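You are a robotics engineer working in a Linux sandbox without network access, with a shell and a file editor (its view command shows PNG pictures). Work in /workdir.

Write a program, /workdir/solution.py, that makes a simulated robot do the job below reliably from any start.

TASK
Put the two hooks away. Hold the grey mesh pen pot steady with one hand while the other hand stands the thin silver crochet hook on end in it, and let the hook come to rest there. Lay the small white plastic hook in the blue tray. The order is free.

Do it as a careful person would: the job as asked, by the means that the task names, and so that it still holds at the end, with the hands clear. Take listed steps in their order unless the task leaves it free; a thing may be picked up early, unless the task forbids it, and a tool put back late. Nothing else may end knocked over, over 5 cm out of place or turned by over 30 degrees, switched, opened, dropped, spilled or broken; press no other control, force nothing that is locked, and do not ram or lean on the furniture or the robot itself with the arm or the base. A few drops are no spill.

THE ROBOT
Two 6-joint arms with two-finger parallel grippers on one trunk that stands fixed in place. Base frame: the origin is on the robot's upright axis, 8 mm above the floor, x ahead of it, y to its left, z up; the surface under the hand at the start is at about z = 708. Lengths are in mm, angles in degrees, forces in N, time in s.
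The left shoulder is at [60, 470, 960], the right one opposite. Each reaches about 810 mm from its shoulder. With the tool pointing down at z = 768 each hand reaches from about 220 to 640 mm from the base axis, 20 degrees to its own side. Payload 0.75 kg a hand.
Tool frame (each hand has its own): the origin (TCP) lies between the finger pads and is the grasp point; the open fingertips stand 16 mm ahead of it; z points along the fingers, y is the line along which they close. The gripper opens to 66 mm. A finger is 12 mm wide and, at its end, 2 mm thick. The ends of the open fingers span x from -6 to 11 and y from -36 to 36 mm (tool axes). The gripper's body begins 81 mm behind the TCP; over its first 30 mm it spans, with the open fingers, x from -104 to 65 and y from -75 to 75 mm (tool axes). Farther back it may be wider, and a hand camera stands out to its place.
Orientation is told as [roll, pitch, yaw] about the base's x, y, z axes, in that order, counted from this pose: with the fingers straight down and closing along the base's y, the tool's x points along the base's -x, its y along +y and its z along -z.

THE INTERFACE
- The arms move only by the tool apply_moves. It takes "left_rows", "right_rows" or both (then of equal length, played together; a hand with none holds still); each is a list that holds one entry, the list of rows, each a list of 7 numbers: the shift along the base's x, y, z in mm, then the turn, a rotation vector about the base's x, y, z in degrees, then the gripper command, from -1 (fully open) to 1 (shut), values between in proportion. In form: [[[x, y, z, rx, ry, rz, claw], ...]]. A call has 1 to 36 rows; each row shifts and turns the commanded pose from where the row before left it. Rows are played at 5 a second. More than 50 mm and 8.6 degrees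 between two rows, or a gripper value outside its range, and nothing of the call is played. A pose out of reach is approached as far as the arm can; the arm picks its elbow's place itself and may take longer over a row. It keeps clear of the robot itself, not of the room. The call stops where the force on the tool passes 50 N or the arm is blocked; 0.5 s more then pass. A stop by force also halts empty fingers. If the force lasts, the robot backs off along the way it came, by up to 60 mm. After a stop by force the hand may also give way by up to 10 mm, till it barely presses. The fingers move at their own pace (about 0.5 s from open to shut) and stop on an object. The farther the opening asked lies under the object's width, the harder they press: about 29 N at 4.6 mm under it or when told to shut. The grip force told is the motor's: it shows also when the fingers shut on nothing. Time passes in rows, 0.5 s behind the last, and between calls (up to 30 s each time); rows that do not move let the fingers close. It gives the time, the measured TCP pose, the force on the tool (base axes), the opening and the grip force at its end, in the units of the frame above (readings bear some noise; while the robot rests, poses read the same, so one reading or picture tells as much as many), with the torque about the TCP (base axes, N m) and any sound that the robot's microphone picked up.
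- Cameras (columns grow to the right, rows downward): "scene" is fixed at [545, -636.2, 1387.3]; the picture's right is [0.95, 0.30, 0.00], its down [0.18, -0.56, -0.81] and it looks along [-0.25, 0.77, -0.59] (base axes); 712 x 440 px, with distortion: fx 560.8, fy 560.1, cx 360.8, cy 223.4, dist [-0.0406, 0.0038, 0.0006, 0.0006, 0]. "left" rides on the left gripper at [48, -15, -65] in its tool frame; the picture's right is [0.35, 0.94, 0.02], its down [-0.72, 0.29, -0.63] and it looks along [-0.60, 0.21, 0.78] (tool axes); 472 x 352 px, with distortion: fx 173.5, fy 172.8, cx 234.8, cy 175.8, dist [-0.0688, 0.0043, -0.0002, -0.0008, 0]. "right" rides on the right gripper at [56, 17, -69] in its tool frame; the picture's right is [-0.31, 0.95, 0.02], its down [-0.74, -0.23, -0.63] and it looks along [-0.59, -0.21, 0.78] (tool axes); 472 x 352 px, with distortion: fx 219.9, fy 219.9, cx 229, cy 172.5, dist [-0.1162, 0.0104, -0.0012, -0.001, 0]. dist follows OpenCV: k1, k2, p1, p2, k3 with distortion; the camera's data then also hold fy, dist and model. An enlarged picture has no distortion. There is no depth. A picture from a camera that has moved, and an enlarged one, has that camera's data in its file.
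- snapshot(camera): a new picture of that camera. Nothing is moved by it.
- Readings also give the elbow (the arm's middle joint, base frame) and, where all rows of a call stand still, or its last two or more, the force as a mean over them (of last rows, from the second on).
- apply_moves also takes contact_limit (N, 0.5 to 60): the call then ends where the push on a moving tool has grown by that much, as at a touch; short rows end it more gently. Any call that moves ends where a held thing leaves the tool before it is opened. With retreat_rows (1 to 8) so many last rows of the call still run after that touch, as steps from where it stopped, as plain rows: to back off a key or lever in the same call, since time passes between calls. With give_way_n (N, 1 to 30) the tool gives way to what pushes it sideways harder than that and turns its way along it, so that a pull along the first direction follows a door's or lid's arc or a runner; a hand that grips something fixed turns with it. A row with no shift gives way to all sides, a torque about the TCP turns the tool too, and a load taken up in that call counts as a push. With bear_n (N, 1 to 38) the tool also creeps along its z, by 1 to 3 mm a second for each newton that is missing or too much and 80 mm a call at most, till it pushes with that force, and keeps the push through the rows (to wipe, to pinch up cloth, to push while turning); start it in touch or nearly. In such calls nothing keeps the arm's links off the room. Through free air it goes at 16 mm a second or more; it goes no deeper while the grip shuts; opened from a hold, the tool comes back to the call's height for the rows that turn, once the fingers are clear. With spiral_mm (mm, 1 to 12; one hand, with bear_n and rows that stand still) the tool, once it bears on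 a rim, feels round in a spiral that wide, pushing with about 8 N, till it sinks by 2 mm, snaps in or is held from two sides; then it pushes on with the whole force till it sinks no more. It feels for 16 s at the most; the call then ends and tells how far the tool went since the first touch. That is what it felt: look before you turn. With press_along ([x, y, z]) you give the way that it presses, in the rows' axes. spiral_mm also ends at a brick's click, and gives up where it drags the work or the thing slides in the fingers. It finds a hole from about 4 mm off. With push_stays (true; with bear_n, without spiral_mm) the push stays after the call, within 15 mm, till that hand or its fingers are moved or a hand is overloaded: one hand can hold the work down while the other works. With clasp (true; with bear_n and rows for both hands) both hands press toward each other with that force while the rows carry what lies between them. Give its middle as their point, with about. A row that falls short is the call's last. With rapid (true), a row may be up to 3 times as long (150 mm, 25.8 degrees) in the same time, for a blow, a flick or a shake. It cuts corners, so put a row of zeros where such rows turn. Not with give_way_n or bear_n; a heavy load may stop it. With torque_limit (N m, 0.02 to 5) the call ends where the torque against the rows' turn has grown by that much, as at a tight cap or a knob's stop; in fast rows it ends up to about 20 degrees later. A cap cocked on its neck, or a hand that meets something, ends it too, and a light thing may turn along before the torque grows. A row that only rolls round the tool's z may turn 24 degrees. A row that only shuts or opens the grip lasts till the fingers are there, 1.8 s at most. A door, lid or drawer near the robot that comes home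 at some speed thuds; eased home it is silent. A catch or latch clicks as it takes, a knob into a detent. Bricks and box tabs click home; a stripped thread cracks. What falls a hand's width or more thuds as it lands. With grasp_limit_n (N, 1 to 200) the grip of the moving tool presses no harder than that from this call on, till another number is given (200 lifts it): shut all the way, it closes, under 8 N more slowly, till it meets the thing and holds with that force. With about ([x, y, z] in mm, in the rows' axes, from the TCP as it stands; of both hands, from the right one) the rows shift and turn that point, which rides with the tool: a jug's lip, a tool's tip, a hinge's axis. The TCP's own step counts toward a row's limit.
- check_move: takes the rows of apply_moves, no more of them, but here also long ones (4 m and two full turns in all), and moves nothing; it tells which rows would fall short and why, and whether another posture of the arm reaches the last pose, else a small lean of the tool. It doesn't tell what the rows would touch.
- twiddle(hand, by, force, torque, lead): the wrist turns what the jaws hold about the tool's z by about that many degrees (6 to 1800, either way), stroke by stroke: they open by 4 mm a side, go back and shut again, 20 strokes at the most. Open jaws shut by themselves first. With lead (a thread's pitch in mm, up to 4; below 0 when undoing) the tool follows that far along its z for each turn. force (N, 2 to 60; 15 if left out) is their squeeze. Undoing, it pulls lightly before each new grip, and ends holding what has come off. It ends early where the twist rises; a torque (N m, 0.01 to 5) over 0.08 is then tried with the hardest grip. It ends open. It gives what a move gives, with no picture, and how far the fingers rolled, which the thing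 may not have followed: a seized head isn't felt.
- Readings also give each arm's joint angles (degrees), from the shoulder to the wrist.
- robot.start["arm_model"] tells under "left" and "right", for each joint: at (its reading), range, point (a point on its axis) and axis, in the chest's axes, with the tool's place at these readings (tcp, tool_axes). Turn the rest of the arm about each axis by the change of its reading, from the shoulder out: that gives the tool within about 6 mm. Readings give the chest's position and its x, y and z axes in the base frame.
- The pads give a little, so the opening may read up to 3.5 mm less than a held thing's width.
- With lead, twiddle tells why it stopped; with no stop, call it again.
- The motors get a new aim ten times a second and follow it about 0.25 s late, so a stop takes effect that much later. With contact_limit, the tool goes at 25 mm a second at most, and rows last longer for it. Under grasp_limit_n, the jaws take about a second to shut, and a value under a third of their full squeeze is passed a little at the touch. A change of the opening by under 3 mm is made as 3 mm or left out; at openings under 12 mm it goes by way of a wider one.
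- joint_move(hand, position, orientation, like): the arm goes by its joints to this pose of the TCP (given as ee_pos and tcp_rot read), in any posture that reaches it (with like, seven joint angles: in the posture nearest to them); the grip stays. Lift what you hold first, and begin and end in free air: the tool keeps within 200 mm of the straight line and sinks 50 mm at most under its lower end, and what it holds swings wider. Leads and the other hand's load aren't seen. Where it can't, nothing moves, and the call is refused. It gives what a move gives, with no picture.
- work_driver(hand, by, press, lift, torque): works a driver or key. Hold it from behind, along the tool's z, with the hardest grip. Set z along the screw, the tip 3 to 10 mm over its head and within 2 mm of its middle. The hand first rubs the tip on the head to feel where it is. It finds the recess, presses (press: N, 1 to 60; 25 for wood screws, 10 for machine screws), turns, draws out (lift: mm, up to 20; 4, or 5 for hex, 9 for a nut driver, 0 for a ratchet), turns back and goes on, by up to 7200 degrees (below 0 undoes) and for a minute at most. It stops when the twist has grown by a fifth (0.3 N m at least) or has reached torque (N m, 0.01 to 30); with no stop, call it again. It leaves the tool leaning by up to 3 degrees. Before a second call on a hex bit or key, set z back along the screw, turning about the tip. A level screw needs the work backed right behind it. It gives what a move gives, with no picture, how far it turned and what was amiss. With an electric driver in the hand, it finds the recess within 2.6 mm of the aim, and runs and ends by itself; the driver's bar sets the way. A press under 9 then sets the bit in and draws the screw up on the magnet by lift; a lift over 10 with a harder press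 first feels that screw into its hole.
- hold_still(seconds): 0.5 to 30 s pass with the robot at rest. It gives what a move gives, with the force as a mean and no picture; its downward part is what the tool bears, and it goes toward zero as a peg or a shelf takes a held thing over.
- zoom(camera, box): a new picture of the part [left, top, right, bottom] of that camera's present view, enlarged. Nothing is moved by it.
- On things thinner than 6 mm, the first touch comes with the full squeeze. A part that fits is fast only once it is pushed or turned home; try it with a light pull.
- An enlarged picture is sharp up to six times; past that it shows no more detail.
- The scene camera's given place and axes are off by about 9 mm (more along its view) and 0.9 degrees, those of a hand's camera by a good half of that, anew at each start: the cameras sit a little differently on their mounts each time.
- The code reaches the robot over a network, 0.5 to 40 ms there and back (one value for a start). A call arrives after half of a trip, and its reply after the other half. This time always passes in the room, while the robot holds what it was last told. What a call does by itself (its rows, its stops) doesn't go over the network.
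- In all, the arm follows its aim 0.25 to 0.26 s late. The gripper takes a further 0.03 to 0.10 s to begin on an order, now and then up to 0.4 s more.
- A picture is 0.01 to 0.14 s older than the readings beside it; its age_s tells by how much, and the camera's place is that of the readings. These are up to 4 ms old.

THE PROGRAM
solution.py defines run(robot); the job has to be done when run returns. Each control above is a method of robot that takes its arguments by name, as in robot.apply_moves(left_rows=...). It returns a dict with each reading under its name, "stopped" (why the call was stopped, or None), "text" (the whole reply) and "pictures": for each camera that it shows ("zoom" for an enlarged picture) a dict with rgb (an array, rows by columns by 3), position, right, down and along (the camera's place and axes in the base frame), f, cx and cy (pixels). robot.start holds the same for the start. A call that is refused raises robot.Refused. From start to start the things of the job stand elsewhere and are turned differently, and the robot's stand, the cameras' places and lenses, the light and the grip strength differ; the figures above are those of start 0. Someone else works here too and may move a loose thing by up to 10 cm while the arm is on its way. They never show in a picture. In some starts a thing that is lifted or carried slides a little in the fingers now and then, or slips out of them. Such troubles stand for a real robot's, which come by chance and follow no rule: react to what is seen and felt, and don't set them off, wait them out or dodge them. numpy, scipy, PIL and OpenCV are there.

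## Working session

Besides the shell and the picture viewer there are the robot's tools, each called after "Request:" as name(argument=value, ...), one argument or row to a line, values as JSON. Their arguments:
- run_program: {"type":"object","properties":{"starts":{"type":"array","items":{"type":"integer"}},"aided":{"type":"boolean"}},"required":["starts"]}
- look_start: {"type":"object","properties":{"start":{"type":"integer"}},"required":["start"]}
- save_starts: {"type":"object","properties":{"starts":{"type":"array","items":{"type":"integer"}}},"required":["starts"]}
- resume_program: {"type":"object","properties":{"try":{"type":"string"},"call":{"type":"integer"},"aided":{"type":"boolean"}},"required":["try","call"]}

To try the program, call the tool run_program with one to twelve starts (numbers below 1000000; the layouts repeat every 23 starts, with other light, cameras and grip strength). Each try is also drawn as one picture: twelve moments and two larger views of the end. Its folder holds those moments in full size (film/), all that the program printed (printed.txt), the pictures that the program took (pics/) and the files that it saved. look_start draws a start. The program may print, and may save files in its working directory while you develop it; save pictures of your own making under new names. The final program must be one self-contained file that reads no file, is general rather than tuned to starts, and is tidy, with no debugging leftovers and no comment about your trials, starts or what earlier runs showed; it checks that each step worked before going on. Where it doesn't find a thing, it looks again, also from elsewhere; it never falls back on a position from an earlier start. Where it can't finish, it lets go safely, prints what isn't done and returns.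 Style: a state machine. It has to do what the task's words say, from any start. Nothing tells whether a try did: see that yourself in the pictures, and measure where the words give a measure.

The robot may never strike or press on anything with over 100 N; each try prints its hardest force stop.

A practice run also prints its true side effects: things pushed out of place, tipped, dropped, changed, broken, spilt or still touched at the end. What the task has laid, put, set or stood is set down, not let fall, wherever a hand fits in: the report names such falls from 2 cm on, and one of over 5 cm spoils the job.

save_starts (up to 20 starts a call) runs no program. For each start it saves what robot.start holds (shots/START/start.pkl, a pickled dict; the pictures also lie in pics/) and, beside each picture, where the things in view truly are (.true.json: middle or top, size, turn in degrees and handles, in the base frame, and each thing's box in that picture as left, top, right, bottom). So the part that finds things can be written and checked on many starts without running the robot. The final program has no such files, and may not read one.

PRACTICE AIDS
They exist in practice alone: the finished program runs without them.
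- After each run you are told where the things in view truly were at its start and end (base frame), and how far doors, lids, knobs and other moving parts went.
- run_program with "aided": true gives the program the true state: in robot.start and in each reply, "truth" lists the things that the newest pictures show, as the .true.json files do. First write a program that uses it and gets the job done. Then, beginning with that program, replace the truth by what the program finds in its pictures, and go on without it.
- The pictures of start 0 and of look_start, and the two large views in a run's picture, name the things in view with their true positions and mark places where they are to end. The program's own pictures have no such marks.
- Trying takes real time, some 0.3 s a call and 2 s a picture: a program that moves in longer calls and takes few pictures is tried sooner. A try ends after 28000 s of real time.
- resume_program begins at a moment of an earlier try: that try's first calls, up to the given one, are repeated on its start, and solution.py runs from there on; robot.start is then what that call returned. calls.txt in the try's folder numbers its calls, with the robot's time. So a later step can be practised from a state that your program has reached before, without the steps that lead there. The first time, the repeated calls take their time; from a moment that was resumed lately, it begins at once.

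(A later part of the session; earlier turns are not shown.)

```bash
cd /workdir/dev; ls src; wc -l src/*; grep -n "def \|^class " src/*.py | cut -c1-150
```

```text
10_base.py
20_view.py
25_edges.py
30_tray.py
40_things.py
50_room.py
60_arm.py
70_eyes.py
80_plans.py
85_scout.py
90_job.py
  152 src/10_base.py
   80 src/20_view.py
   83 src/25_edges.py
  211 src/30_tray.py
  238 src/40_things.py
  117 src/50_room.py
  293 src/60_arm.py
  127 src/70_eyes.py
  211 src/80_plans.py
  204 src/85_scout.py
  308 src/90_job.py
 2024 total
src/10_base.py:28:class Setback(Exception):
src/10_base.py:32:class NoWay(Setback):
src/10_base.py:56:def unit(v):
src/10_base.py:60:def bearing(v):
src/10_base.py:65:def level(angle):
src/10_base.py:70:def turn(axis, angle):
src/10_base.py:82:def rotation(vector):
src/10_base.py:86:def tool_axes(heading, tilt, roll=0.0):
src/10_base.py:91:def choices(*values):
src/10_base.py:96:def cube(centre, half):
src/10_base.py:100:def places_round(centre, reach, step=3.0):
src/10_base.py:106:def reaches(places):
src/10_base.py:111:def forward(side, q):
src/10_base.py:121:def inverse(side, tcp, axes):
src/10_base.py:135:def slack(q):
src/10_base.py:141:def steps_between(tcp, axes):
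src/10_base.py:147:def ball_gap(a, b):
src/20_view.py:8:def sample(image, uv, outside=0):
src/20_view.py:16:def blur(image, sigma):
src/20_view.py:20:class View:
src/20_view.py:23:    def __init__(self, camera, picture):
src/20_view.py:36:    def project(self, points, shifts=None):
src/20_view.py:44:    def rays(self, uv):
src/20_view.py:47:    def at_height(self, uv, z):
src/20_view.py:51:    def pixels_per_mm(self, point):
src/20_view.py:54:    def shows(self, uv, border=2):
src/20_view.py:57:    def light(self):
src/20_view.py:60:    def colours(self):
src/20_view.py:69:def lens_of(picture):
src/20_view.py:75:def tinted(colours, low, high):
src/25_edges.py:1:def slopes(image):
src/25_edges.py:5:def doubled(v):
src/25_edges.py:11:def points_on(lines, spacing):
src/25_edges.py:21:def climb(score, start, steps):
src/25_edges.py:29:def sharp_edges(light):
src/25_edges.py:45:def roughness(view, points, directions):
src/25_edges.py:55:class Edges:
src/25_edges.py:58:    def __init__(self, view):
src/25_edges.py:67:    def match(self, points, directions, tolerance, shifts=np.zeros((1, 3))):
src/25_edges.py:79:    def clutter(self, points, shifts=np.zeros((1, 3))):
src/30_tray.py:5:class Tray:
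src/30_tray.py:10:    def __init__(self, values):
src/30_tray.py:18:    def contains(self, points):
src/30_tray.py:21:    def hull_points(self):
src/30_tray.py:30:    def misfit(self, view, outline):
src/30_tray.py:39:def blue_patches(view):
src/30_tray.py:49:def trace_outline(view, patch, count=90):
src/30_tray.py:67:def tray_from_patch(view, patch, z):
src/30_tray.py:75:    def tray(v):
src/30_tray.py:86:def spot_tray(view, expected, within):
src/30_tray.py:97:def search_tray(view):
src/30_tray.py:110:def lens_place(view, position, axes):
src/30_tray.py:127:class Calibration:
src/30_tray.py:136:    def __init__(self, start):
src/30_tray.py:149:    def add_fingers(self, view):
src/30_tray.py:155:    def joint_errors(self, side):
src/30_tray.py:158:    def mount(self, side):
src/30_tray.py:162:    def shifted(self, camera, position, axes):
src/30_tray.py:166:    def place(self, view):
src/30_tray.py:178:    def residuals(self, values):
src/30_tray.py:193:    def add(self, view, outline):
src/30_tray.py:200:    def worst_misfit(self):
src/30_tray.py:206:def read_pose(reading, side):
src/40_things.py:5:class Thing:
src/40_things.py:11:    def __init__(self, centre, axes, size):
src/40_things.py:16:    def resting(cls, place, axes, size):
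src/40_things.py:19:    def placed(self, local):
src/40_things.py:22:    def within(self, origin, axes):
src/40_things.py:26:    def carried(self, grasp, tcp, axes):
src/40_things.py:31:    def balls(self):
src/40_things.py:35:    def corners(self):
src/40_things.py:39:    def bottom(self):
src/40_things.py:43:    def foot(self):
src/40_things.py:46:    def distance(self, other):
src/40_things.py:49:    def local_outline(self, view):
src/40_things.py:52:    def match(self, edges, tolerance, outline=None, shifts=np.zeros((1, 3))):
src/40_things.py:56:    def halo(self, view, spacing, margin=9.0):
src/40_things.py:63:    def rate(self, edges):
src/40_things.py:76:    def moved(self, change):
src/40_things.py:81:    def fitted(self, edges, ground, grow=False):
src/40_things.py:98:    def search(cls, edges, places, sizes, stances=1, grow=True):
src/40_things.py:123:class Pot(Thing):
src/40_things.py:133:    def outline_from(self, eye):
src/40_things.py:150:    def mouth(self):
src/40_things.py:154:class CrochetHook(Thing):
src/40_things.py:164:    def outline_from(self, eye):
src/40_things.py:177:class WhiteHook(Thing):
src/40_things.py:189:    def outline_from(self, eye):
src/40_things.py:204:    def pinches(self):
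src/40_things.py:219:def find_in_pot(pot):
src/50_room.py:8:def box_plan(centre, yaw, half):
src/50_room.py:12:    def distance(xy):
src/50_room.py:18:def disc_plan(centre, radius):
src/50_room.py:22:def wall_of(plan, thickness):
src/50_room.py:26:def grid_plan(origin, cell, taken):
src/50_room.py:29:    def lookup(xy):
src/50_room.py:35:def count_views(views, points):
src/50_room.py:50:class Room:
src/50_room.py:53:    def __init__(self):
src/50_room.py:59:    def lay_table(self, tray):
src/50_room.py:64:    def fence_off(self, top):
src/50_room.py:68:    def put(self, thing):
src/50_room.py:76:    def map_clutter(self, views, tray, things):
src/50_room.py:102:    def clearance(self, balls, skip=()):
src/50_room.py:112:    def overhang(self, balls):
src/60_arm.py:5:class Link:
src/60_arm.py:8:    def __init__(self, robot):
src/60_arm.py:12:    def call(self, name, **arguments):
src/60_arm.py:22:class Route:
src/60_arm.py:27:    def __init__(self, arm, stops, margin):
src/60_arm.py:46:    def __lt__(self, other):
src/60_arm.py:50:class Arm:
src/60_arm.py:54:    def __init__(self, side, link, calibration, room):
src/60_arm.py:64:    def q(self):
src/60_arm.py:69:    def pose(self):
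src/60_arm.py:74:    def gap(self):
src/60_arm.py:78:    def push(self):
src/60_arm.py:82:    def joints(self, tcp, axes):
src/60_arm.py:85:    def slack(self, q):
src/60_arm.py:89:    def balls(self, q, gap=None, load=None):
src/60_arm.py:107:    def clearances(self, q):
src/60_arm.py:112:    def sees(self, view, points):
src/60_arm.py:119:    def send(self, rows, **options):
src/60_arm.py:137:    def rest(self):
src/60_arm.py:140:    def grip(self, gap, force=200):
src/60_arm.py:144:    def play(self, path, step, keep_lag):
src/60_arm.py:162:    def strides(self, path, step):
src/60_arm.py:169:    def glide(self, tcp, axes, step=12.0):
src/60_arm.py:179:    def settle(self, tcp, axes, step=12.0, within=2.5):
src/60_arm.py:188:    def touch_down(self, tcp, axes):
src/60_arm.py:207:    def rise(self, by):
src/60_arm.py:211:    def travel(self, goal, margin=30.0):
src/60_arm.py:217:    def route(self, goal, margin):
src/60_arm.py:231:    def raised(self, q, by):
src/60_arm.py:239:class Hand(Arm):
src/60_arm.py:243:    def __init__(self, *arguments):
src/60_arm.py:248:    def holds(self):
src/60_arm.py:252:    def held(self):
src/60_arm.py:256:    def check_hold(self):
src/60_arm.py:260:    def close_on(self, thing, force):
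src/60_arm.py:265:    def lift(self, by):
src/60_arm.py:271:    def bring_over(self, pose, height, margin=30.0):
src/60_arm.py:275:    def set_down(self, pose):
src/60_arm.py:286:    def let_go(self, gap=0.0):
src/70_eyes.py:5:class Eyes:
src/70_eyes.py:6:    def __init__(self, link, calibration, arms):
src/70_eyes.py:11:    def camera_pose(self, camera):
src/70_eyes.py:19:    def whole(self, camera):
src/70_eyes.py:23:    def zoom(self, camera, points, margin=0.0):
src/70_eyes.py:39:    def panorama(self, camera, points):
src/70_eyes.py:48:        def warped(source, image):
src/70_eyes.py:66:    def sight_lines(self, points):
src/70_eyes.py:73:def tile_middles(uv, tile):
src/70_eyes.py:75:    def spread(values, width):
src/70_eyes.py:86:def viewing_place(arm, target, axes, distance):
src/70_eyes.py:94:def overlooking_pose(arm, target, used, steepness):
src/70_eyes.py:114:def parking_pose(arm, sight_lines, height):
src/80_plans.py:10:class Poses:
src/80_plans.py:13:    def __init__(self, tcp, axes, gap, cost):
src/80_plans.py:17:    def __getitem__(self, index):
src/80_plans.py:20:    def ranked(self, count):
src/80_plans.py:26:    def possible(self):
src/80_plans.py:29:    def best(self, purpose):
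src/80_plans.py:34:    def weighed(self, arm, rise=0.0, skip=()):
src/80_plans.py:50:    def crowding(self, arm, others, rise=0.0, load=NO_LOAD):
src/80_plans.py:61:def lack(value, wanted, least):
src/80_plans.py:67:def pinch_axes(heading, lean, cant):
src/80_plans.py:72:def looking_poses(arm, target, near, side, leeway):
src/80_plans.py:89:def white_hook_grasps(arm, hook):
src/80_plans.py:99:def laying_poses(arm, grasp, thing, places, yaws):
src/80_plans.py:107:def poses_in_tray(arm, grasp, hook, tray):
src/80_plans.py:112:def plan_white_hook(arm, hook, tray):
src/80_plans.py:119:def rim_grasps(arm, pot, depth=10.0):
src/80_plans.py:130:def place_for_pot(room, pot):
src/80_plans.py:142:def plan_pot_move(arm, pot, place):
src/80_plans.py:149:def rod_grasps(arm, rod):
src/80_plans.py:159:def poses_as_first(arm, grasp, rod, first):
src/80_plans.py:166:def plan_rod_back(arm, rod, first):
src/80_plans.py:173:def free_end(rod):
src/80_plans.py:179:def standing_poses(arm, rod, pot):
src/80_plans.py:191:def plan_rod(arm, rod, pot, others):
src/80_plans.py:204:def plan_hold(holder, rod, pot):
src/85_scout.py:10:class Scout:
src/85_scout.py:13:    def __init__(self, eyes, room):
src/85_scout.py:23:    def middle(self):
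src/85_scout.py:26:    def work_area(self, step):
src/85_scout.py:30:    def note(self, thing):
src/85_scout.py:37:    def forget(self, kind):
src/85_scout.py:41:    def note_tray(self, tray):
src/85_scout.py:45:    def park(self, *arms):
src/85_scout.py:52:    def overlook(self, arm, target, steepness):
src/85_scout.py:63:    def outlooks(self):
src/85_scout.py:71:    def sight_tray(self, camera, margin):
src/85_scout.py:83:    def follow_tray(self, camera):
src/85_scout.py:91:    def find(self, kind, edges, places, stances):
src/85_scout.py:95:    def examine(self, camera, thing, reach):
src/85_scout.py:110:    def trust(self, find):
src/85_scout.py:114:    def search(self, kinds):
src/85_scout.py:118:        def consider(find):
src/85_scout.py:142:    def face(self, arm, thing, near, side=UP, leeway=(23 * DEG, 63 * DEG)):
src/85_scout.py:148:    def confirm(self, arm, kind, near):
src/85_scout.py:159:    def last_look(self, arm, kind):
src/85_scout.py:175:    def rod_in_pot(self, arm):
src/85_scout.py:185:    def look_into(self, arm, pot, side):
src/85_scout.py:199:def distinct(finds):
src/90_job.py:5:class State(enum.Enum):
src/90_job.py:25:class Job:
src/90_job.py:30:    def __init__(self, robot):
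src/90_job.py:47:    def run(self):
src/90_job.py:60:    def find_tray(self):
src/90_job.py:70:    def calibrate(self):
src/90_job.py:87:    def survey(self):
src/90_job.py:100:    def white_hook_lies(self):
src/90_job.py:104:    def crochet_hook_stands(self):
src/90_job.py:111:    def nearest_first(self, kind):
src/90_job.py:115:    def choose(self):
src/90_job.py:144:    def reach_for(self, hand, kind, plan, height):
src/90_job.py:158:    def pick_white_hook(self):
src/90_job.py:166:    def lay_white_hook(self):
src/90_job.py:180:    def take_crochet_hook(self, plan):
src/90_job.py:189:    def lay_back_crochet_hook(self):
src/90_job.py:199:    def hold_pot(self):
src/90_job.py:209:    def pick_crochet_hook(self):
src/90_job.py:212:        def plan(rod):
src/90_job.py:219:    def stand_crochet_hook(self):
src/90_job.py:235:    def release_pot(self):
src/90_job.py:241:    def fetch_pot(self):
src/90_job.py:246:    def return_pot(self):
src/90_job.py:253:    def move_pot(self, place):
src/90_job.py:268:    def free_hand(self, hand):
src/90_job.py:277:    def recover(self):
src/90_job.py:287:    def look_around(self):
src/90_job.py:296:    def give_up(self):
src/90_job.py:307:def run(robot):
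```

```bash
cd /workdir/dev; cat src/10_base.py src/60_arm.py
```

```text
"""Put the two hooks away.

The arms and cameras are first calibrated on the blue tray. One hand then lays the white hook
in the tray. After that one hand holds the pen pot by its rim while the other stands the
crochet hook in it. A pot that only one hand can reach is fetched for this and put back.

After each part of the job, and after any setback, the table is surveyed anew, and the next
step is chosen by what is seen. The state machine is the class Job, at the end of this file.

Lengths are in mm and angles in radians; places are given in the base frame.
"""
import contextlib
import copy
import enum
import itertools

import cv2
import numpy as np
from scipy import ndimage
from scipy.optimize import least_squares, minimize
from scipy.spatial.distance import cdist
from scipy.spatial.transform import Rotation

DEG = np.pi / 180
UP = np.array([0.0, 0.0, 1.0])


class Setback(Exception):
    """A step did not work."""


class NoWay(Setback):
    """No pose or path was found for a step, so nothing has been moved."""


# --------------------------------------------------------------------------------------
# Geometry and kinematics
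# --------------------------------------------------------------------------------------

SHOULDER = {"left": np.array([60.0, 470.0, 960.0]), "right": np.array([60.0, -470.0, 960.0])}
UPPER_ARM, FOREARM, HAND, ELBOW_SET = 305.9, 300.0, 199.7, 11.25 * DEG
JOINT_LOW = np.array([-110, -75, 30, -150, 14, -165]) * DEG
JOINT_HIGH = np.array([110, 66, 168, 150, 120, 165]) * DEG
FULL_GAP = 66.0
TIP = np.array([4.4, 0.0, 16.0])  # midway between the fingers' ends, tool frame

# Balls (x, y, z, radius; tool frame) that cover one finger and the gripper's body.
FINGER_BALLS = np.array([(4, 0, 11, 5), (1, 1, -1, 9), (-6, 4, -19, 15), (-13, 11, -42, 24),
                         (-20, 14, -68, 32)], float)
BODY_BALLS = np.array([(-15, 54, -92, 30), (-15, -54, -92, 30), (-15, 20, -95, 34),
                       (-15, -20, -95, 34), (-82, 0, -106, 36), (-45, 0, -115, 30),
                       (0, 0, -135, 38), (-15, 0, -170, 42), (0, 0, -200, 38)], float)
NO_LOAD = np.zeros((0, 4))


def unit(v):
    return v / np.maximum(np.linalg.norm(v, axis=-1, keepdims=True), 1e-9)


def bearing(v):
    """The angle of a vector about the upright."""
    return np.arctan2(v[..., 1], v[..., 0])


def level(angle):
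    """The level unit vector with this bearing."""
    return np.stack([np.cos(angle), np.sin(angle), np.zeros_like(angle)], -1)


def turn(axis, angle):
    """Rotation matrices about "x", "y" or "z"."""
    k = "xyz".index(axis)
    i, j = (k + 1) % 3, (k + 2) % 3
    m = np.zeros(np.shape(angle) + (3, 3))
    m[..., k, k] = 1
    m[..., i, i] = m[..., j, j] = np.cos(angle)
    m[..., j, i] = np.sin(angle)
    m[..., i, j] = -np.sin(angle)
    return m


def rotation(vector):
    return Rotation.from_rotvec(vector).as_matrix()


def tool_axes(heading, tilt, roll=0.0):
    """Tool axes whose fingers lean by tilt from straight down toward heading."""
    return turn("z", heading) @ turn("y", np.pi - np.asarray(tilt)) @ turn("z", roll)


def choices(*values):
    """Every combination of the given values, as one flat array for each of them."""
    return [a.ravel() for a in np.meshgrid(*values, indexing="ij")]


def cube(centre, half):
    return centre + np.column_stack(choices((-1, 1), (-1, 1), (-1, 1))) * half


def places_round(centre, reach, step=3.0):
    """A level grid of places within reach of the centre."""
    offsets = np.column_stack(choices(*[np.arange(-reach, reach + 1, step)] * 2, [0.0]))
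    return centre + offsets[np.linalg.norm(offsets, axis=1) <= reach]


def reaches(places):
    """How far these places are from each shoulder, on the floor plan."""
    return np.array([np.linalg.norm((places - at)[:, :2], axis=1) for at in SHOULDER.values()])


def forward(side, q):
    """Elbow, wrist, TCP and tool axes at these joint angles."""
    waist = turn("z", q[..., 0])
    elbow = SHOULDER[side] + (waist @ turn("y", q[..., 1] + ELBOW_SET))[..., 2] * UPPER_ARM
    fore = waist @ turn("y", q[..., 1] + q[..., 2])
    wrist = elbow + fore[..., 2] * FOREARM
    axes = fore @ turn("z", q[..., 3]) @ turn("y", q[..., 4]) @ turn("z", q[..., 5])
    return elbow, wrist, wrist + axes[..., 2] * HAND, axes


def inverse(side, tcp, axes):
    """Joint angles for a tool pose; see slack for whether the arm can take them."""
    wrist = tcp - axes[..., 2] * HAND - SHOULDER[side]
    cosine = ((wrist ** 2).sum(-1) - UPPER_ARM ** 2 - FOREARM ** 2) / (2 * UPPER_ARM * FOREARM)
    bend = np.arccos(np.clip(cosine, -1, 1))
    rise = (np.arctan2(np.hypot(wrist[..., 0], wrist[..., 1]), wrist[..., 2])
            - np.arctan2(FOREARM * np.sin(bend), UPPER_ARM + FOREARM * np.cos(bend)))
    rest = np.swapaxes(turn("z", bearing(wrist)) @ turn("y", rise + bend), -1, -2) @ axes
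    return np.stack([bearing(wrist), rise - ELBOW_SET, bend + ELBOW_SET,
                     np.arctan2(rest[..., 1, 2], rest[..., 0, 2]),
                     np.arccos(np.clip(rest[..., 2, 2], -1, 1)),
                     np.arctan2(rest[..., 2, 1], -rest[..., 2, 0])], -1)


def slack(q):
    """How far the joints are from the ends of their range and the wrist from the waist's axis."""
    out = UPPER_ARM * np.sin(q[..., 1] + ELBOW_SET) + FOREARM * np.sin(q[..., 1] + q[..., 2])
    return np.minimum(np.minimum(q - JOINT_LOW, JOINT_HIGH - q).min(-1), (out - 110) / FOREARM)


def steps_between(tcp, axes):
    """Shifts and turns (degrees) from each of these poses to the next."""
    turns = Rotation.from_matrix(axes[1:] @ np.swapaxes(axes[:-1], -1, -2))
    return np.hstack([np.diff(tcp, axis=0), turns.as_rotvec(degrees=True)])


def ball_gap(a, b):
    """The least distance from each set of balls in a to the set b."""
    apart = cdist(b[:, :3], a[..., :3].reshape(-1, 3)) - b[:, 3:]
    return (apart.min(0).reshape(a.shape[:-1]) - a[..., 3]).min(-1, initial=1000.0)


# --------------------------------------------------------------------------------------
# Moving an arm
# --------------------------------------------------------------------------------------

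class Link:
    """The robot and its newest readings."""

    def __init__(self, robot):
        self.robot = robot
        self.reading = robot.start

    def call(self, name, **arguments):
        try:
            reply = getattr(self.robot, name)(**arguments)
        except self.robot.Refused as refusal:
            raise Setback(f"{name} was refused: {refusal}") from None
        if "left_ee_pos" in reply:
            self.reading = reply
        return reply


class Route:
    """An arm's way through a list of joint angles. Its tightness is 0 if it keeps the margin, as
    far as its ends allow, and 1 if it keeps half of it. A load is best carried low and over bare
    table."""

    def __init__(self, arm, stops, margin):
        self.stops = stops
        self.path = np.concatenate([np.linspace(a, b, 30) for a, b in zip(stops, stops[1:])])
        tcp, axes = forward(arm.side, self.path)[2:]
        gone = np.cumsum(np.linalg.norm(np.diff(tcp, axis=0, prepend=tcp[:1]), axis=1))
        free = arm.clearances(self.path)
        at_goal = np.maximum(free[:, -1:], [[-np.inf], [12]])
        wanted = np.minimum(free[:, :1] + 0.1 * gone, at_goal + 0.1 * (gone[-1] - gone))
        wanted = np.minimum(wanted - 3, [[margin], [30]])
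        short = np.maximum(wanted - free, 0) / (np.maximum(wanted, 0) / 2 + 3)
        strain = max(min(slack(stops[[0, -1]]).min(), 0) - slack(self.path).min() - DEG, 0)
        self.tightness = short.max() + strain / DEG
        rows = arm.strides(self.path, 30.0)
        if len(arm.load):
            load = (tcp + axes @ arm.load[:, :3].mean(0))[1:]
            rows *= ((load[:, 2] - arm.room.table) / 200
                     + np.interp(arm.room.bare(load[:, :2]), [0, 60], [2, 0.3]))
        self.cost = 3 * (self.tightness + short.mean()) + rows.sum() / 35

    def __lt__(self, other):
        return self.cost < other.cost


class Arm:
    """One arm. Its poses are true ones: the calibration corrects the readings."""
    FRICTION = np.array([0.25, 0.65, 0.35, 0.2, 0.1, 0.1]) * DEG  # how far joints trail their aim

    def __init__(self, side, link, calibration, room):
        self.side, self.link, self.calibration, self.room = side, link, calibration, room
        self.other = None
        self.claw = -1.0
        self.aim = read_pose(link.reading, side)  # the commanded pose
        self.trailing = np.zeros(6)  # the way that each joint last turned
        self.load = NO_LOAD  # balls round the held thing, tool frame
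        self.failures = []  # postures in which something went wrong

    @property
    def q(self):
        return (inverse(self.side, *read_pose(self.link.reading, self.side))
                + self.calibration.joint_errors(self.side))

    @property
    def pose(self):
        tcp, axes = forward(self.side, self.q)[2:]
        return tcp + self.calibration.shifts[self.side], axes

    @property
    def gap(self):
        return float(self.link.reading[self.side + "_finger_gap"])

    @property
    def push(self):
        """The upward force on the tool."""
        return float(self.link.reading[self.side + "_force"][2])

    def joints(self, tcp, axes):
        return inverse(self.side, tcp - self.calibration.shifts[self.side], axes)

    def slack(self, q):
        """As slack, but the arm also has to stay on the work's side of its shoulder."""
        return np.minimum(slack(q), 35 * DEG - q[..., 0] * np.sign(SHOULDER[self.side][1]))

    def balls(self, q, gap=None, load=None):
        """Balls round the fingers, the rest of the hand, forearm, upper arm and load."""
        load = self.load if load is None else load
        local = np.vstack([FINGER_BALLS, FINGER_BALLS * [1, -1, 1, 1], BODY_BALLS,
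                           [*self.calibration.mount(self.side)[0], 20]])
        opening = np.zeros((len(local), 3))
        opening[:2 * len(FINGER_BALLS), 1] = np.repeat([0.5, -0.5], len(FINGER_BALLS))
        places = local[:, :3] + np.multiply.outer(self.gap if gap is None else gap, opening)
        elbow, wrist, tcp, axes = forward(self.side, q)
        share = np.linspace(1 / 6, 1, 6)[:, None]
        centres = self.calibration.shifts[self.side] + np.concatenate([
            tcp[..., None, :] + places @ np.swapaxes(axes, -1, -2),
            wrist[..., None, :] + share * (elbow - wrist)[..., None, :],
            elbow[..., None, :] + share * (SHOULDER[self.side] - elbow)[..., None, :],
            tcp[..., None, :] + load[:, :3] @ np.swapaxes(axes, -1, -2)], -2)
        radii = np.concatenate([local[:, 3], np.repeat([55.0, 42.0], 6), load[:, 3]])[:, None]
        return np.concatenate([centres, np.broadcast_to(radii, centres.shape[:-1] + (1,))], -1)

    def clearances(self, q):
        """The distances to the room's solids and to the other arm."""
        balls, others = self.balls(q), self.other.balls(self.other.q)
        return np.stack([self.room.clearance(balls), ball_gap(balls, others)])

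    def sees(self, view, points):
        """Which of these points show in the hand camera's view and not behind the fingers."""
        fingers = self.balls(self.q)[:2 * len(FINGER_BALLS)]
        rays = unit(points - view.position)[:, None]
        aside = np.linalg.norm(np.cross(rays, fingers[:, :3] - view.position), axis=-1)
        return view.shows(view.project(points)) & (aside > 0.8 * fingers[:, 3]).all(1)

    def send(self, rows, **options):
        """Play these shifts and turns, in as many rows and calls as they take."""
        lengths = np.linalg.norm(np.reshape(rows, (-1, 2, 3)), axis=2)
        parts = np.int32(1 + (lengths // [45, 8]).max(1))
        rows = np.repeat(rows / parts[:, None], parts, axis=0)
        for first in range(0, len(rows), 36):
            part = [[*map(float, row), self.claw] for row in rows[first:first + 36]]
            reply = self.link.call("apply_moves", **{self.side + "_rows": [part]}, **options)
            for row in np.array(part):
                self.aim = self.aim[0] + row[:3], rotation(row[3:6] * DEG) @ self.aim[1]
            read = read_pose(reply, self.side)
            lag = steps_between(*map(np.stack, zip(read, self.aim))).reshape(2, 3)
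            if (reply["stopped"] or "out of reach" in reply["text"]
                    or (np.linalg.norm(lag, axis=1) > [30, 6]).any()):
                self.aim = read
            if reply["stopped"]:
                raise Setback(f"the {self.side} arm {reply['stopped']}")

    def rest(self):
        self.send(np.zeros((1, 6)))

    def grip(self, gap, force=200):
        self.claw = float(np.clip(1 - 2 * gap / FULL_GAP, -1, 1))
        self.send(np.zeros((2, 6)), grasp_limit_n=force)

    def play(self, path, step, keep_lag):
        """Follow a dense joint path from here, in rows of at most step mm that ease in and out.
        Joints that turn round are given the extra way that their friction takes up. Over a
        short way the arm keeps its present lag behind the commanded pose."""
        shares = np.concatenate([[0], np.cumsum(self.strides(path, step))])
        count = int(np.ceil(shares[-1]))
        pace = np.ones(count) if count < 3 else np.r_[0.3, 0.7, np.ones(count - 2), 0.7, 0.3]
        marks = np.concatenate([[0], np.cumsum(pace)]) * shares[-1] / pace.sum()
        path = np.column_stack([np.interp(marks, shares, joint) for joint in path.T])
        aims = [path[0] + self.FRICTION * self.trailing]
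        for before, q in zip(path, path[1:]):
            self.trailing = np.clip(self.trailing + (q - before) / (0.25 * DEG), -1, 1)
            aims.append(q + self.FRICTION * self.trailing)
        tcp, axes = forward(self.side, aims - self.calibration.joint_errors(self.side))[2:]
        if not keep_lag:
            tcp[0], axes[0] = self.aim
        self.send(steps_between(tcp, axes))

    def strides(self, path, step):
        """The length of each piece of a joint path, counted in rows."""
        steps = steps_between(*forward(self.side, path)[2:])
        return np.maximum.reduce([np.linalg.norm(steps[:, :3], axis=1) / step,
                                  np.linalg.norm(steps[:, 3:], axis=1) / min(6.0, step / 2),
                                  np.abs(np.diff(path, axis=0)).max(1) / (8 * DEG)]) + 1e-9

    def glide(self, tcp, axes, step=12.0):
        """Move the tool along a straight line."""
        here, lean = self.pose
        share = np.linspace(0, 1, 25)[:, None]
        swing = Rotation.from_matrix(axes @ lean.T).as_rotvec()
        path = self.joints(here + share * (tcp - here), rotation(share * swing) @ lean)
        if slack(path).min() < min(slack(path[0]), 0) - 8 * DEG:
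            raise NoWay(f"a straight move is out of the {self.side} arm's reach")
        self.play(np.unwrap(path, axis=0), step, keep_lag=True)

    def settle(self, tcp, axes, step=12.0, within=2.5):
        """Glide there and take out what the soft joints leave over."""
        for _ in range(4):
            self.glide(tcp, axes, step)
            if np.linalg.norm(self.pose[0] - tcp) < within:
                return
        if np.linalg.norm(self.pose[0] - tcp) > 8:
            raise Setback(f"the {self.side} hand did not get to its place")

    def touch_down(self, tcp, axes):
        """Sink toward this pose, at last in small steps, till something holds the tool up.
        Tells whether that happened about there. Well above it a halt has to last longer to
        count, as it may be no more than a sticking joint."""
        self.glide(tcp + UP * min(self.pose[0][2] - tcp[2] - 8, 12), axes, step=8)
        lag, pushes = 0.0, []
        while self.pose[0][2] > tcp[2] - 16:
            here = self.pose[0]
            pushes.append(self.push)
            self.send([[*np.clip((tcp - here)[:2] / 3, -0.8, 0.8), -2.5, 0, 0, 0]])
            lag = max(lag + 2.1 - (here[2] - self.pose[0][2]), 0)
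            halt = lag / (2.5 if here[2] > tcp[2] + 5 else 1)
            pressing = self.push - np.median(pushes)
            if halt > 3 or (halt > 1 and pressing > 8):
                if pressing > 12:
                    self.send([[0, 0, (pressing - 8) / 5, 0, 0, 0]])
                return np.linalg.norm(self.pose[0] - tcp) < 20
        return False

    def rise(self, by):
        tcp, axes = self.pose
        self.glide(tcp + UP * by, axes)

    def travel(self, goal, margin=30.0):
        """Go to these joint angles by a short and clear way."""
        if np.abs(goal - self.q).max() > 1.5 * DEG:
            step = 22.0 if len(self.load) else 30.0
            self.play(self.route(goal, margin).path, step, keep_lag=False)

    def route(self, goal, margin):
        """The best of the ways straight and over the top, bent further to lower its cost."""
        here, heights = self.q, (0, 50, 110, 180)
        ends = itertools.product(*[[self.raised(q, by) for by in heights] for q in (here, goal)])
        best = min(Route(self, np.array([here, a, (a + b) / 2, b, goal]), margin) for a, b in ends)
        random = np.random.default_rng(len(self.failures))
        for spread in np.geomspace(30, 4, 500 if best.tightness > 0.1 or len(self.load) else 0):
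            bend = random.normal(0, spread * DEG, 6) * [1, 0.6, 0.6, 1, 1, 2]
            stops = best.stops + np.outer([0, *random.random(3) ** 2, 0], bend)
            best = min(best, Route(self, stops, margin))
        if best.tightness > 1:
            raise NoWay(f"no clear way was found for the {self.side} arm")
        return best

    def raised(self, q, by):
        """The same pose higher up, drawn toward the shoulder as far as reach requires."""
        tcp, axes = forward(self.side, q)[2:]
        inward = -level(q[0]) * np.arange(0, 200, 20)[:, None]
        higher = inverse(self.side, tcp + UP * by + inward, axes)
        return np.clip(higher[np.argmax(higher[:, 2] > JOINT_LOW[2])], JOINT_LOW, JOINT_HIGH)


class Hand(Arm):
    """An arm that takes hold of things."""
    EMPTY = 1.5  # fingers that are nearer together than this hold nothing

    def __init__(self, *arguments):
        super().__init__(*arguments)
        self.thing = self.grasp = None  # the held thing as it lay, and the tool's pose then

    @property
    def holds(self):
        return self.thing is not None and self.gap > self.EMPTY

    @property
    def held(self):
        """The held thing in the tool frame."""
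        return self.thing.within(self.grasp.tcp, self.grasp.axes)

    def check_hold(self):
        if not self.holds:
            raise Setback(f"the {self.thing.NAME} is not in the fingers")

    def close_on(self, thing, force):
        self.grip(0, force)
        self.thing, self.grasp = thing, Poses(*self.pose, self.gap + 18, 0.0)
        self.check_hold()

    def lift(self, by):
        del self.room.solids[self.thing.NAME]
        self.load = self.held.balls()
        self.rise(by)
        self.check_hold()

    def bring_over(self, pose, height, margin=30.0):
        self.travel(self.joints(pose.tcp + UP * height, pose.axes), margin)
        self.settle(pose.tcp + UP * height, pose.axes, within=3.5)

    def set_down(self, pose):
        """Lower the held thing from above this pose till it bears, and let go. Returns it."""
        self.check_hold()
        if not self.touch_down(pose.tcp, pose.axes):
            raise Setback(f"the {self.thing.NAME} found nothing to rest on")
        self.check_hold()
        self.send([[0, 0, 5, 0, 0, 0]])
        thing = self.thing.carried(self.grasp, pose.tcp, pose.axes)
        self.let_go(pose.gap)
        return thing

    def let_go(self, gap=0.0):
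        """Open the shut fingers by stages, so that what they held settles gently."""
        self.thing, self.load = None, NO_LOAD
        if self.claw == 1:
            for opening in (self.gap + 9, self.gap + 14, max(self.gap + 19, gap)):
                self.grip(opening)
```

```bash
cd /workdir/dev; cat src/50_room.py; sed -n 60,127p src/70_eyes.py; cat src/85_scout.py
```

```text
# --------------------------------------------------------------------------------------
# What the arms have to keep clear of
# --------------------------------------------------------------------------------------

TALLEST = 245  # nothing near the work stands higher above the table


def box_plan(centre, yaw, half):
    """The signed distance to a rectangle on the floor plan."""
    axes = turn("z", yaw)[:2, :2]

    def distance(xy):
        over = np.abs((xy - centre[:2]) @ axes) - half
        return np.linalg.norm(np.maximum(over, 0), axis=-1) + np.minimum(over.max(-1), 0)
    return distance


def disc_plan(centre, radius):
    return lambda xy: np.linalg.norm(xy - centre[:2], axis=-1) - radius


def wall_of(plan, thickness):
    return lambda xy: np.abs(plan(xy) + thickness / 2) - thickness / 2


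def grid_plan(origin, cell, taken):
    distance = (ndimage.distance_transform_edt(~taken) - 0.5) * cell

    def lookup(xy):
        return ndimage.map_coordinates(distance, np.moveaxis((xy - origin) / cell, -1, 0),
                                       order=1, mode="nearest")
    return lookup


def count_views(views, points):
    """In how many views each point lies in front of plain background, and in front of green."""
    free, green = np.zeros((2,) + points.shape[:-1])
    for view in views:
        colours, uv = view.colours(), view.project(points)
        uv[(points - view.position) @ view.axes[:, 2] < 30] = -9
        even = np.linalg.norm(slopes(np.log(colours[..., 2] + 0.05)), axis=-1) < 0.03
        plain = even & (colours[..., 1] < 0.2) & (colours[..., 2] > 0.55)
        plain = cv2.morphologyEx(np.uint8(plain | tinted(colours, *TRAY_HUES)), cv2.MORPH_OPEN,
                                 cv2.getStructuringElement(cv2.MORPH_ELLIPSE, (9, 9)))
        free += sample(np.float32(plain), uv)
        green += sample(np.float32(tinted(colours, 100, 185)), uv)
    return free, green


class Room:
    """Upright solids, each given by its floor plan and the height of its top."""

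    def __init__(self):
        self.solids = {"deck": (box_plan(np.array([-30.0, 0.0]), 0, [205, 600]), 835.0),
                       "mast": (disc_plan(np.array([-190.0, 0.0]), 50), 2000.0)}
        self.table = None  # its height
        self.bare = lambda xy: 0.0  # tells how far round a place the table is seen to be bare

    def lay_table(self, tray):
        self.table = tray.place[2]
        self.solids["table"] = (lambda xy: 150 - xy[..., 0], self.table)
        self.solids["tray"] = (wall_of(box_plan(tray.place, tray.yaw, tray.half), 4), tray.top)

    def fence_off(self, top):
        """Keep the arms above everything on the table till it has been mapped."""
        self.solids["unmapped"] = (lambda xy: 230 - xy[..., 0], top)

    def put(self, thing):
        if isinstance(thing, Pot):
            plan = wall_of(disc_plan(thing.centre, Pot.RADIUS * thing.size), 4)
        else:
            middle, sides, angle = cv2.minAreaRect(thing.corners[:, :2].astype(np.float32))
            plan = box_plan(np.array(middle), angle * DEG, np.array(sides) / 2)
        self.solids[thing.NAME] = (plan, thing.corners[:, 2].max())

    def map_clutter(self, views, tray, things):
        """Map what else stands on the table. It all stands behind the places of the work. The
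        green things, a bottle and a press, are tall, with thin parts that stick out."""
        columns = np.stack(np.meshgrid(np.arange(150, 950, 10.0), np.arange(-600, 900, 10.0),
                                       self.table + np.arange(0, 170, 10.0), indexing="ij"), -1)
        origin, x, y = columns[0, 0, 0, :2], columns[..., 0, 0], columns[..., 0, 1]
        free, green = count_views(views, columns)
        solid = np.cumprod(free[..., 2:] < 0.7, -1) > 0
        counts, green = solid.sum(-1), (solid & (green[..., 2:] > 1.8)).any(-1)
        work = np.array([tray.place, *(thing.centre for thing in things)])
        work = work[work[:, 1].argsort()]
        behind = x - np.interp(y, work[:, 1], work[:, 0])
        apart = np.linalg.norm(columns[..., :1, :2] - work[:, :2], axis=-1).min(-1)
        bare = ~ndimage.binary_opening(free[..., 0] < 1.5)
        bare |= ndimage.binary_fill_holes(bare) & (apart < 70)
        self.bare = grid_plan(origin, 10, ~bare | tray.contains(columns[..., 0, :]))
        heights = np.where((behind > 20) & (apart > 75), 10 + 10 * counts, 0)
        green = ndimage.binary_opening(green & (behind > -40) & (apart > 50), np.ones((2, 2)))
        tall = ndimage.binary_dilation(green, iterations=4, mask=counts > 1)
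        layers = {50: heights > 30, 80: heights > 50, 130: heights > 90,
                  TALLEST: ndimage.binary_dilation(tall, np.ones((3, 3)))}
        self.solids.pop("unmapped", None)
        for top, taken in layers.items():
            if taken.any():
                self.solids[f"clutter {top}"] = (grid_plan(origin, 10, taken), self.table + top)

    def clearance(self, balls, skip=()):
        """The least distance from a set of balls to the solids."""
        least = np.full(balls.shape[:-1], 200.0)
        for name, (plan, top) in self.solids.items():
            if name not in skip:
                beside, above = plan(balls[..., :2]), balls[..., 2] - top
                outside = np.hypot(np.maximum(beside, 0), np.maximum(above, 0))
                least = np.minimum(least, outside + np.minimum(np.maximum(beside, above), 0))
        return (least - balls[..., 3]).min(-1)

    def overhang(self, balls):
        """How far a set of balls reaches into where flat things may lie, which have no solids."""
        apart = np.maximum(self.bare(balls[..., :2]) - 8, balls[..., 2] - self.table - 22)
        return np.maximum(balls[..., 3] - apart, 0).max(-1)


            inside = share[::5, ::5] > 0.5
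            gain = np.median((coarse[::5, ::5][inside] + 1.0) / (rgb[::5, ::5][inside] + 1.0), 0)
            rgb = cv2.transform(rgb, np.diag(gain))
            view.rgb = cv2.blendLinear(rgb, view.rgb, share, 1 - share)
        return view

    def sight_lines(self, points):
        """Points on the lines from the scene camera to these points, as balls."""
        lens = self.camera_pose("scene")[0]
        along = points[:, None] + unit(lens - points)[:, None] * np.arange(0, 800, 25)[:, None]
        return np.pad(along.reshape(-1, 3), ((0, 0), (0, 1)))


def tile_middles(uv, tile):
    """Middles of tiles, in strips, that cover these pixel places."""
    def spread(values, width):
        count = max(int(np.ceil(np.ptp(values) / width)), 1)
        return (values.min() + values.max()) / 2 + (np.arange(count) - (count - 1) / 2) * width

    middles = []
    for v in spread(uv[:, 1], tile[1]) if len(uv) else ():
        strip = uv[np.abs(uv[:, 1] - v) <= tile[1] / 2, 0]
        middles += [np.array([u, v]) for u in spread(strip, tile[0])] if len(strip) else []
    return middles


def viewing_place(arm, target, axes, distance):
    """Where the TCP is when the hand camera has the target just clear of the fingertips, and
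    the line from the target to the camera."""
    lens = arm.calibration.mount(arm.side)[0]
    line = axes @ unit(lens - TIP - [20, 0, 0]) * distance[:, None]
    return target + line - axes @ lens, line


def overlooking_pose(arm, target, used, steepness):
    """A safe posture that has the target in view from at least so steep an angle, and differs
    most from those used already."""
    swing, tilt, roll, distance = choices(np.arange(-45, 46, 15), np.arange(-15, 76, 15),
                                          np.arange(-90, 91, 30), (340, 400, 470, 560, 660))
    heading = bearing(target - SHOULDER[arm.side]) + swing * DEG
    axes = tool_axes(heading, tilt * DEG, roll * DEG)
    tcp, line = viewing_place(arm, target, axes, distance)
    q = arm.joints(tcp, axes)
    usable = ((arm.slack(q) > 10 * DEG) & (unit(line)[:, 2] > np.sin(steepness))
              & (q[:, 1] > -50 * DEG) & (np.abs(q[:, 3]) < 70 * DEG) & (q[:, 4] > 35 * DEG))
    q, distance = q[usable], distance[usable]
    weights = np.array([0, 1, 1, 1.2, 1, 0.6])
    novelty = np.linalg.norm((q[:, None] - np.array(used)) * weights, axis=-1).min(1)
    merit = np.where(arm.clearances(q).min(0) > 15, novelty - distance / 400, -np.inf)
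    if not np.isfinite(merit).any():
        raise NoWay(f"the {arm.side} hand has no safe place to look from")
    return q[merit.argmax()]


def parking_pose(arm, sight_lines, height):
    """A drawn-in posture that keeps out of the scene camera's sight lines."""
    inward = -np.sign(SHOULDER[arm.side][1])
    swing, reach, rise = choices(np.arange(-10, 91, 10), (190, 240, 300), (0, 60))
    heading = inward * swing * DEG
    tcp = SHOULDER[arm.side] + level(heading) * reach[:, None]
    tcp[:, 2] = height + rise
    q = arm.joints(tcp, tool_axes(heading, 0.0))
    merit = np.array([min(ball_gap(balls, sight_lines), 50.0) for balls in arm.balls(q)])
    merit -= 6 * np.abs(q[:, 0] - inward * 45 * DEG) + rise / 30
    merit -= 1e3 * (arm.slack(q) < 0) + 20 * np.maximum(25 - arm.clearances(q).min(0), 0)
    return q[merit.argmax()]


# --------------------------------------------------------------------------------------
# Keeping track of the things
# --------------------------------------------------------------------------------------

LIKELY, CONFIRMED, SURE = 0.33, 0.41, 0.5  # scores of a find
IN_POT = 0.4  # how much of the mesh's pattern the crochet hook has to hide
WORKSPACE = np.array([420.0, 100.0, 800.0])  # where to look as long as nothing has been seen


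class Scout:
    """Looks for the things, from the scene camera and with both hands, and notes their places."""

    def __init__(self, eyes, room):
        self.eyes, self.arms, self.room = eyes, eyes.arms, room
        self.tray = None
        self.things = {}
        self.first = {}  # each thing as it was first seen for sure
        self.misses = []  # finds that a close look did not bear out
        self.postures = {side: [arm.q] for side, arm in self.arms.items()}
        room.fence_off(WORKSPACE[2] + TALLEST)

    @property
    def middle(self):
        return self.tray.place if self.tray else WORKSPACE

    def work_area(self, step):
        places = places_round(self.middle, 490, step)
        return places[(places[:, 0] > 190) & (places[:, 0] < 720) & (reaches(places).min(0) < 760)]

    def note(self, thing):
        self.things[type(thing)] = thing
        self.room.put(thing)
        if self.first.setdefault(type(thing), thing).score < min(thing.score, SURE):
            self.first[type(thing)] = thing
        return thing

    def forget(self, kind):
        self.things.pop(kind, None)
        self.room.solids.pop(kind.NAME, None)

    def note_tray(self, tray):
        self.tray = tray
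        self.room.lay_table(tray)

    def park(self, *arms):
        sight_lines = self.eyes.sight_lines(self.work_area(70))
        for arm in arms:
            arm.travel(parking_pose(arm, sight_lines, max(self.middle[2] + 200, 960)))
            if arm.claw > -1:
                arm.grip(FULL_GAP)

    def overlook(self, arm, target, steepness):
        """Bring a hand camera to a new place high above the target. Tells whether it got there."""
        used = self.postures[arm.side]
        try:
            used.append(overlooking_pose(arm, target, used, steepness))
            arm.travel(used[-1])
        except NoWay:
            return False
        arm.rest()
        return True

    def outlooks(self):
        """Cameras to search from, one after the other; the hands' are brought into place."""
        yield "scene"
        for side, aside in (("left", 170), ("right", -170), ("left", 300), ("left", 0)):
            if self.overlook(self.arms[side], self.middle + [-40, aside, 0], 53 * DEG):
                yield side
                self.park(self.arms[side])

    def sight_tray(self, camera, margin):
        """Add a picture of the tray to the calibration. Tells whether the tray showed."""
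        calibration = self.eyes.calibration
        view = self.eyes.zoom(camera, calibration.tray.hull_points(), margin)
        tray, outline = spot_tray(view, calibration.tray, 130)
        if tray is not None:
            calibration.add(view, outline)
            self.note_tray(calibration.tray)
            doubt = 50 if len(calibration.sightings) == 1 else 0
            self.room.fence_off(self.middle[2] + TALLEST + doubt)
        return tray is not None

    def follow_tray(self, camera):
        """Look whether the tray is still at its place, or near. Tells whether it was seen."""
        view = self.eyes.zoom(camera, cube(self.tray.place, np.array([150, 150, 0])))
        tray = spot_tray(view, self.tray, 130)[0]
        if tray is not None:
            self.note_tray(tray)
        return tray is not None

    def find(self, kind, edges, places, stances):
        sizes = [self.things[Pot].size] if Pot in self.things else np.arange(82, 118, 4)
        return kind.search(edges, places, sizes, stances, grow=kind is Pot)

    def examine(self, camera, thing, reach):
        """The best find of the thing's kind near it, in an enlarged picture. One view can mistake
        how a thing lies, so the other camera's picture of it has a say as well."""
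        spread = np.linalg.norm((thing.corners - thing.centre)[:, :2], axis=1).max() + reach + 12
        ring = thing.centre + spread * Pot.AROUND
        half = UP * (thing.centre[2] - thing.bottom)
        edges = Edges(self.eyes.zoom(camera, np.vstack([ring - half, ring + half])))
        places = places_round(np.array([*thing.centre[:2], self.middle[2]]), reach)
        finds = self.find(type(thing), edges, places, len(thing.STANCES))
        if thing.view and thing.view.camera != camera and len(thing.STANCES) > 1:
            earlier = Edges(thing.view)
            finds.append(thing.fitted(edges, self.room.table))
            finds.sort(key=lambda find: -find.score - find.fitted(earlier, self.room.table).score)
        return finds[0] if finds else thing.moved(np.zeros(7))

    def trust(self, find):
        return find.score - 0.15 * sum(miss.NAME == find.NAME and find.distance(miss) < 20
                                       for miss in self.misses)

    def search(self, kinds):
        """Find these kinds of things on the table, from as many outlooks as it takes."""
        trust = dict.fromkeys(kinds, LIKELY)

        def consider(find):
            if self.trust(find) > trust[type(find)]:
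                trust[type(find)] = self.trust(find)
                self.note(find)

        tray_seen = False
        for camera in self.outlooks():
            tray_seen = tray_seen or self.follow_tray(camera)
            edges = None
            for kind in kinds:
                if trust[kind] < SURE and kind in self.things:
                    consider(self.examine(camera, self.things[kind], 15))
                for stances in sorted({1, len(kind.STANCES)}):
                    if trust[kind] < SURE:
                        edges = edges or Edges(self.eyes.panorama(camera, self.work_area(40)))
                        finds = self.find(kind, edges, self.work_area(3), stances)
                        for find in distinct(finds)[:3]:
                            consider(self.examine(camera, find, 6))
            if tray_seen and all(value >= SURE for value in trust.values()):
                break
        for kind in kinds:
            if trust[kind] <= LIKELY:
                self.forget(kind)

    def face(self, arm, thing, near, side=UP, leeway=(23 * DEG, 63 * DEG)):
        """Bring the hand camera close over the thing, in a posture not far from near."""
        look = looking_poses(arm, thing.centre, near, side, leeway).best(f"to see the {thing.NAME}")
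        arm.travel(arm.joints(look.tcp, look.axes))
        arm.rest()

    def confirm(self, arm, kind, near):
        thing = self.things[kind]
        self.face(arm, thing, near)
        find = self.examine(arm.side, thing, 24)
        if find.score < SURE:
            find = max(find, self.examine(arm.side, find, 6), key=lambda find: find.score)
        if find.score < CONFIRMED:
            self.misses.append(thing)
            raise Setback(f"the {kind.NAME} is not where it was seen")
        return self.note(find)

    def last_look(self, arm, kind):
        """The thing as the hand sees it from just above, where parts of it are out of sight."""
        thing = self.things[kind]
        edges = Edges(self.eyes.zoom(arm.side, thing.corners, 8 * DEG))
        grounds = self.room.table + np.array([-3, 0, 3] if kind is Pot else [0])
        finds = [thing.fitted(edges, ground) for ground in grounds]
        for find in finds:
            outline = find.local_outline(edges.view)
            seen = arm.sees(edges.view, find.placed(outline[0]))
            matches = find.match(edges, 0.7, outline)[0, seen]
            find.score = matches.sum() / max(len(matches), len(seen) / 4)
        find = max(finds, key=lambda find: find.score)
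        if find.score < CONFIRMED:
            raise Setback(f"the {kind.NAME} is no longer under the hand")
        return self.note(find)

    def rod_in_pot(self, arm):
        """Whether the crochet hook stands in the pot. It shows only in front of the far wall's
        mesh, so the hand looks in from one side after the other."""
        pot = self.things[Pot]
        lean = bearing(self.things.get(CrochetHook, pot).centre - pot.centre)
        stands = any(self.look_into(arm, pot, UP + 0.6 * aside)
                     for aside in level(lean + np.array([180, 60, 300]) * DEG))
        self.park(arm)
        return stands

    def look_into(self, arm, pot, side):
        """Whether the crochet hook shows in the pot from this side."""
        try:
            self.face(arm, pot, arm.q, side, (0, 25 * DEG))
        except NoWay:
            return False
        pot = self.examine(arm.side, pot, 15)
        rod = find_in_pot(pot)
        if pot.score < CONFIRMED or rod.score < IN_POT:
            return False
        self.note(rod)
        return True


def distinct(finds):
    """The finds that are nearly as good as the best and have no better one close by."""
    return [find for k, find in enumerate(finds) if find.score > finds[0].score - 0.15
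            and all(find.distance(better) > 30 for better in finds[:k])]
```

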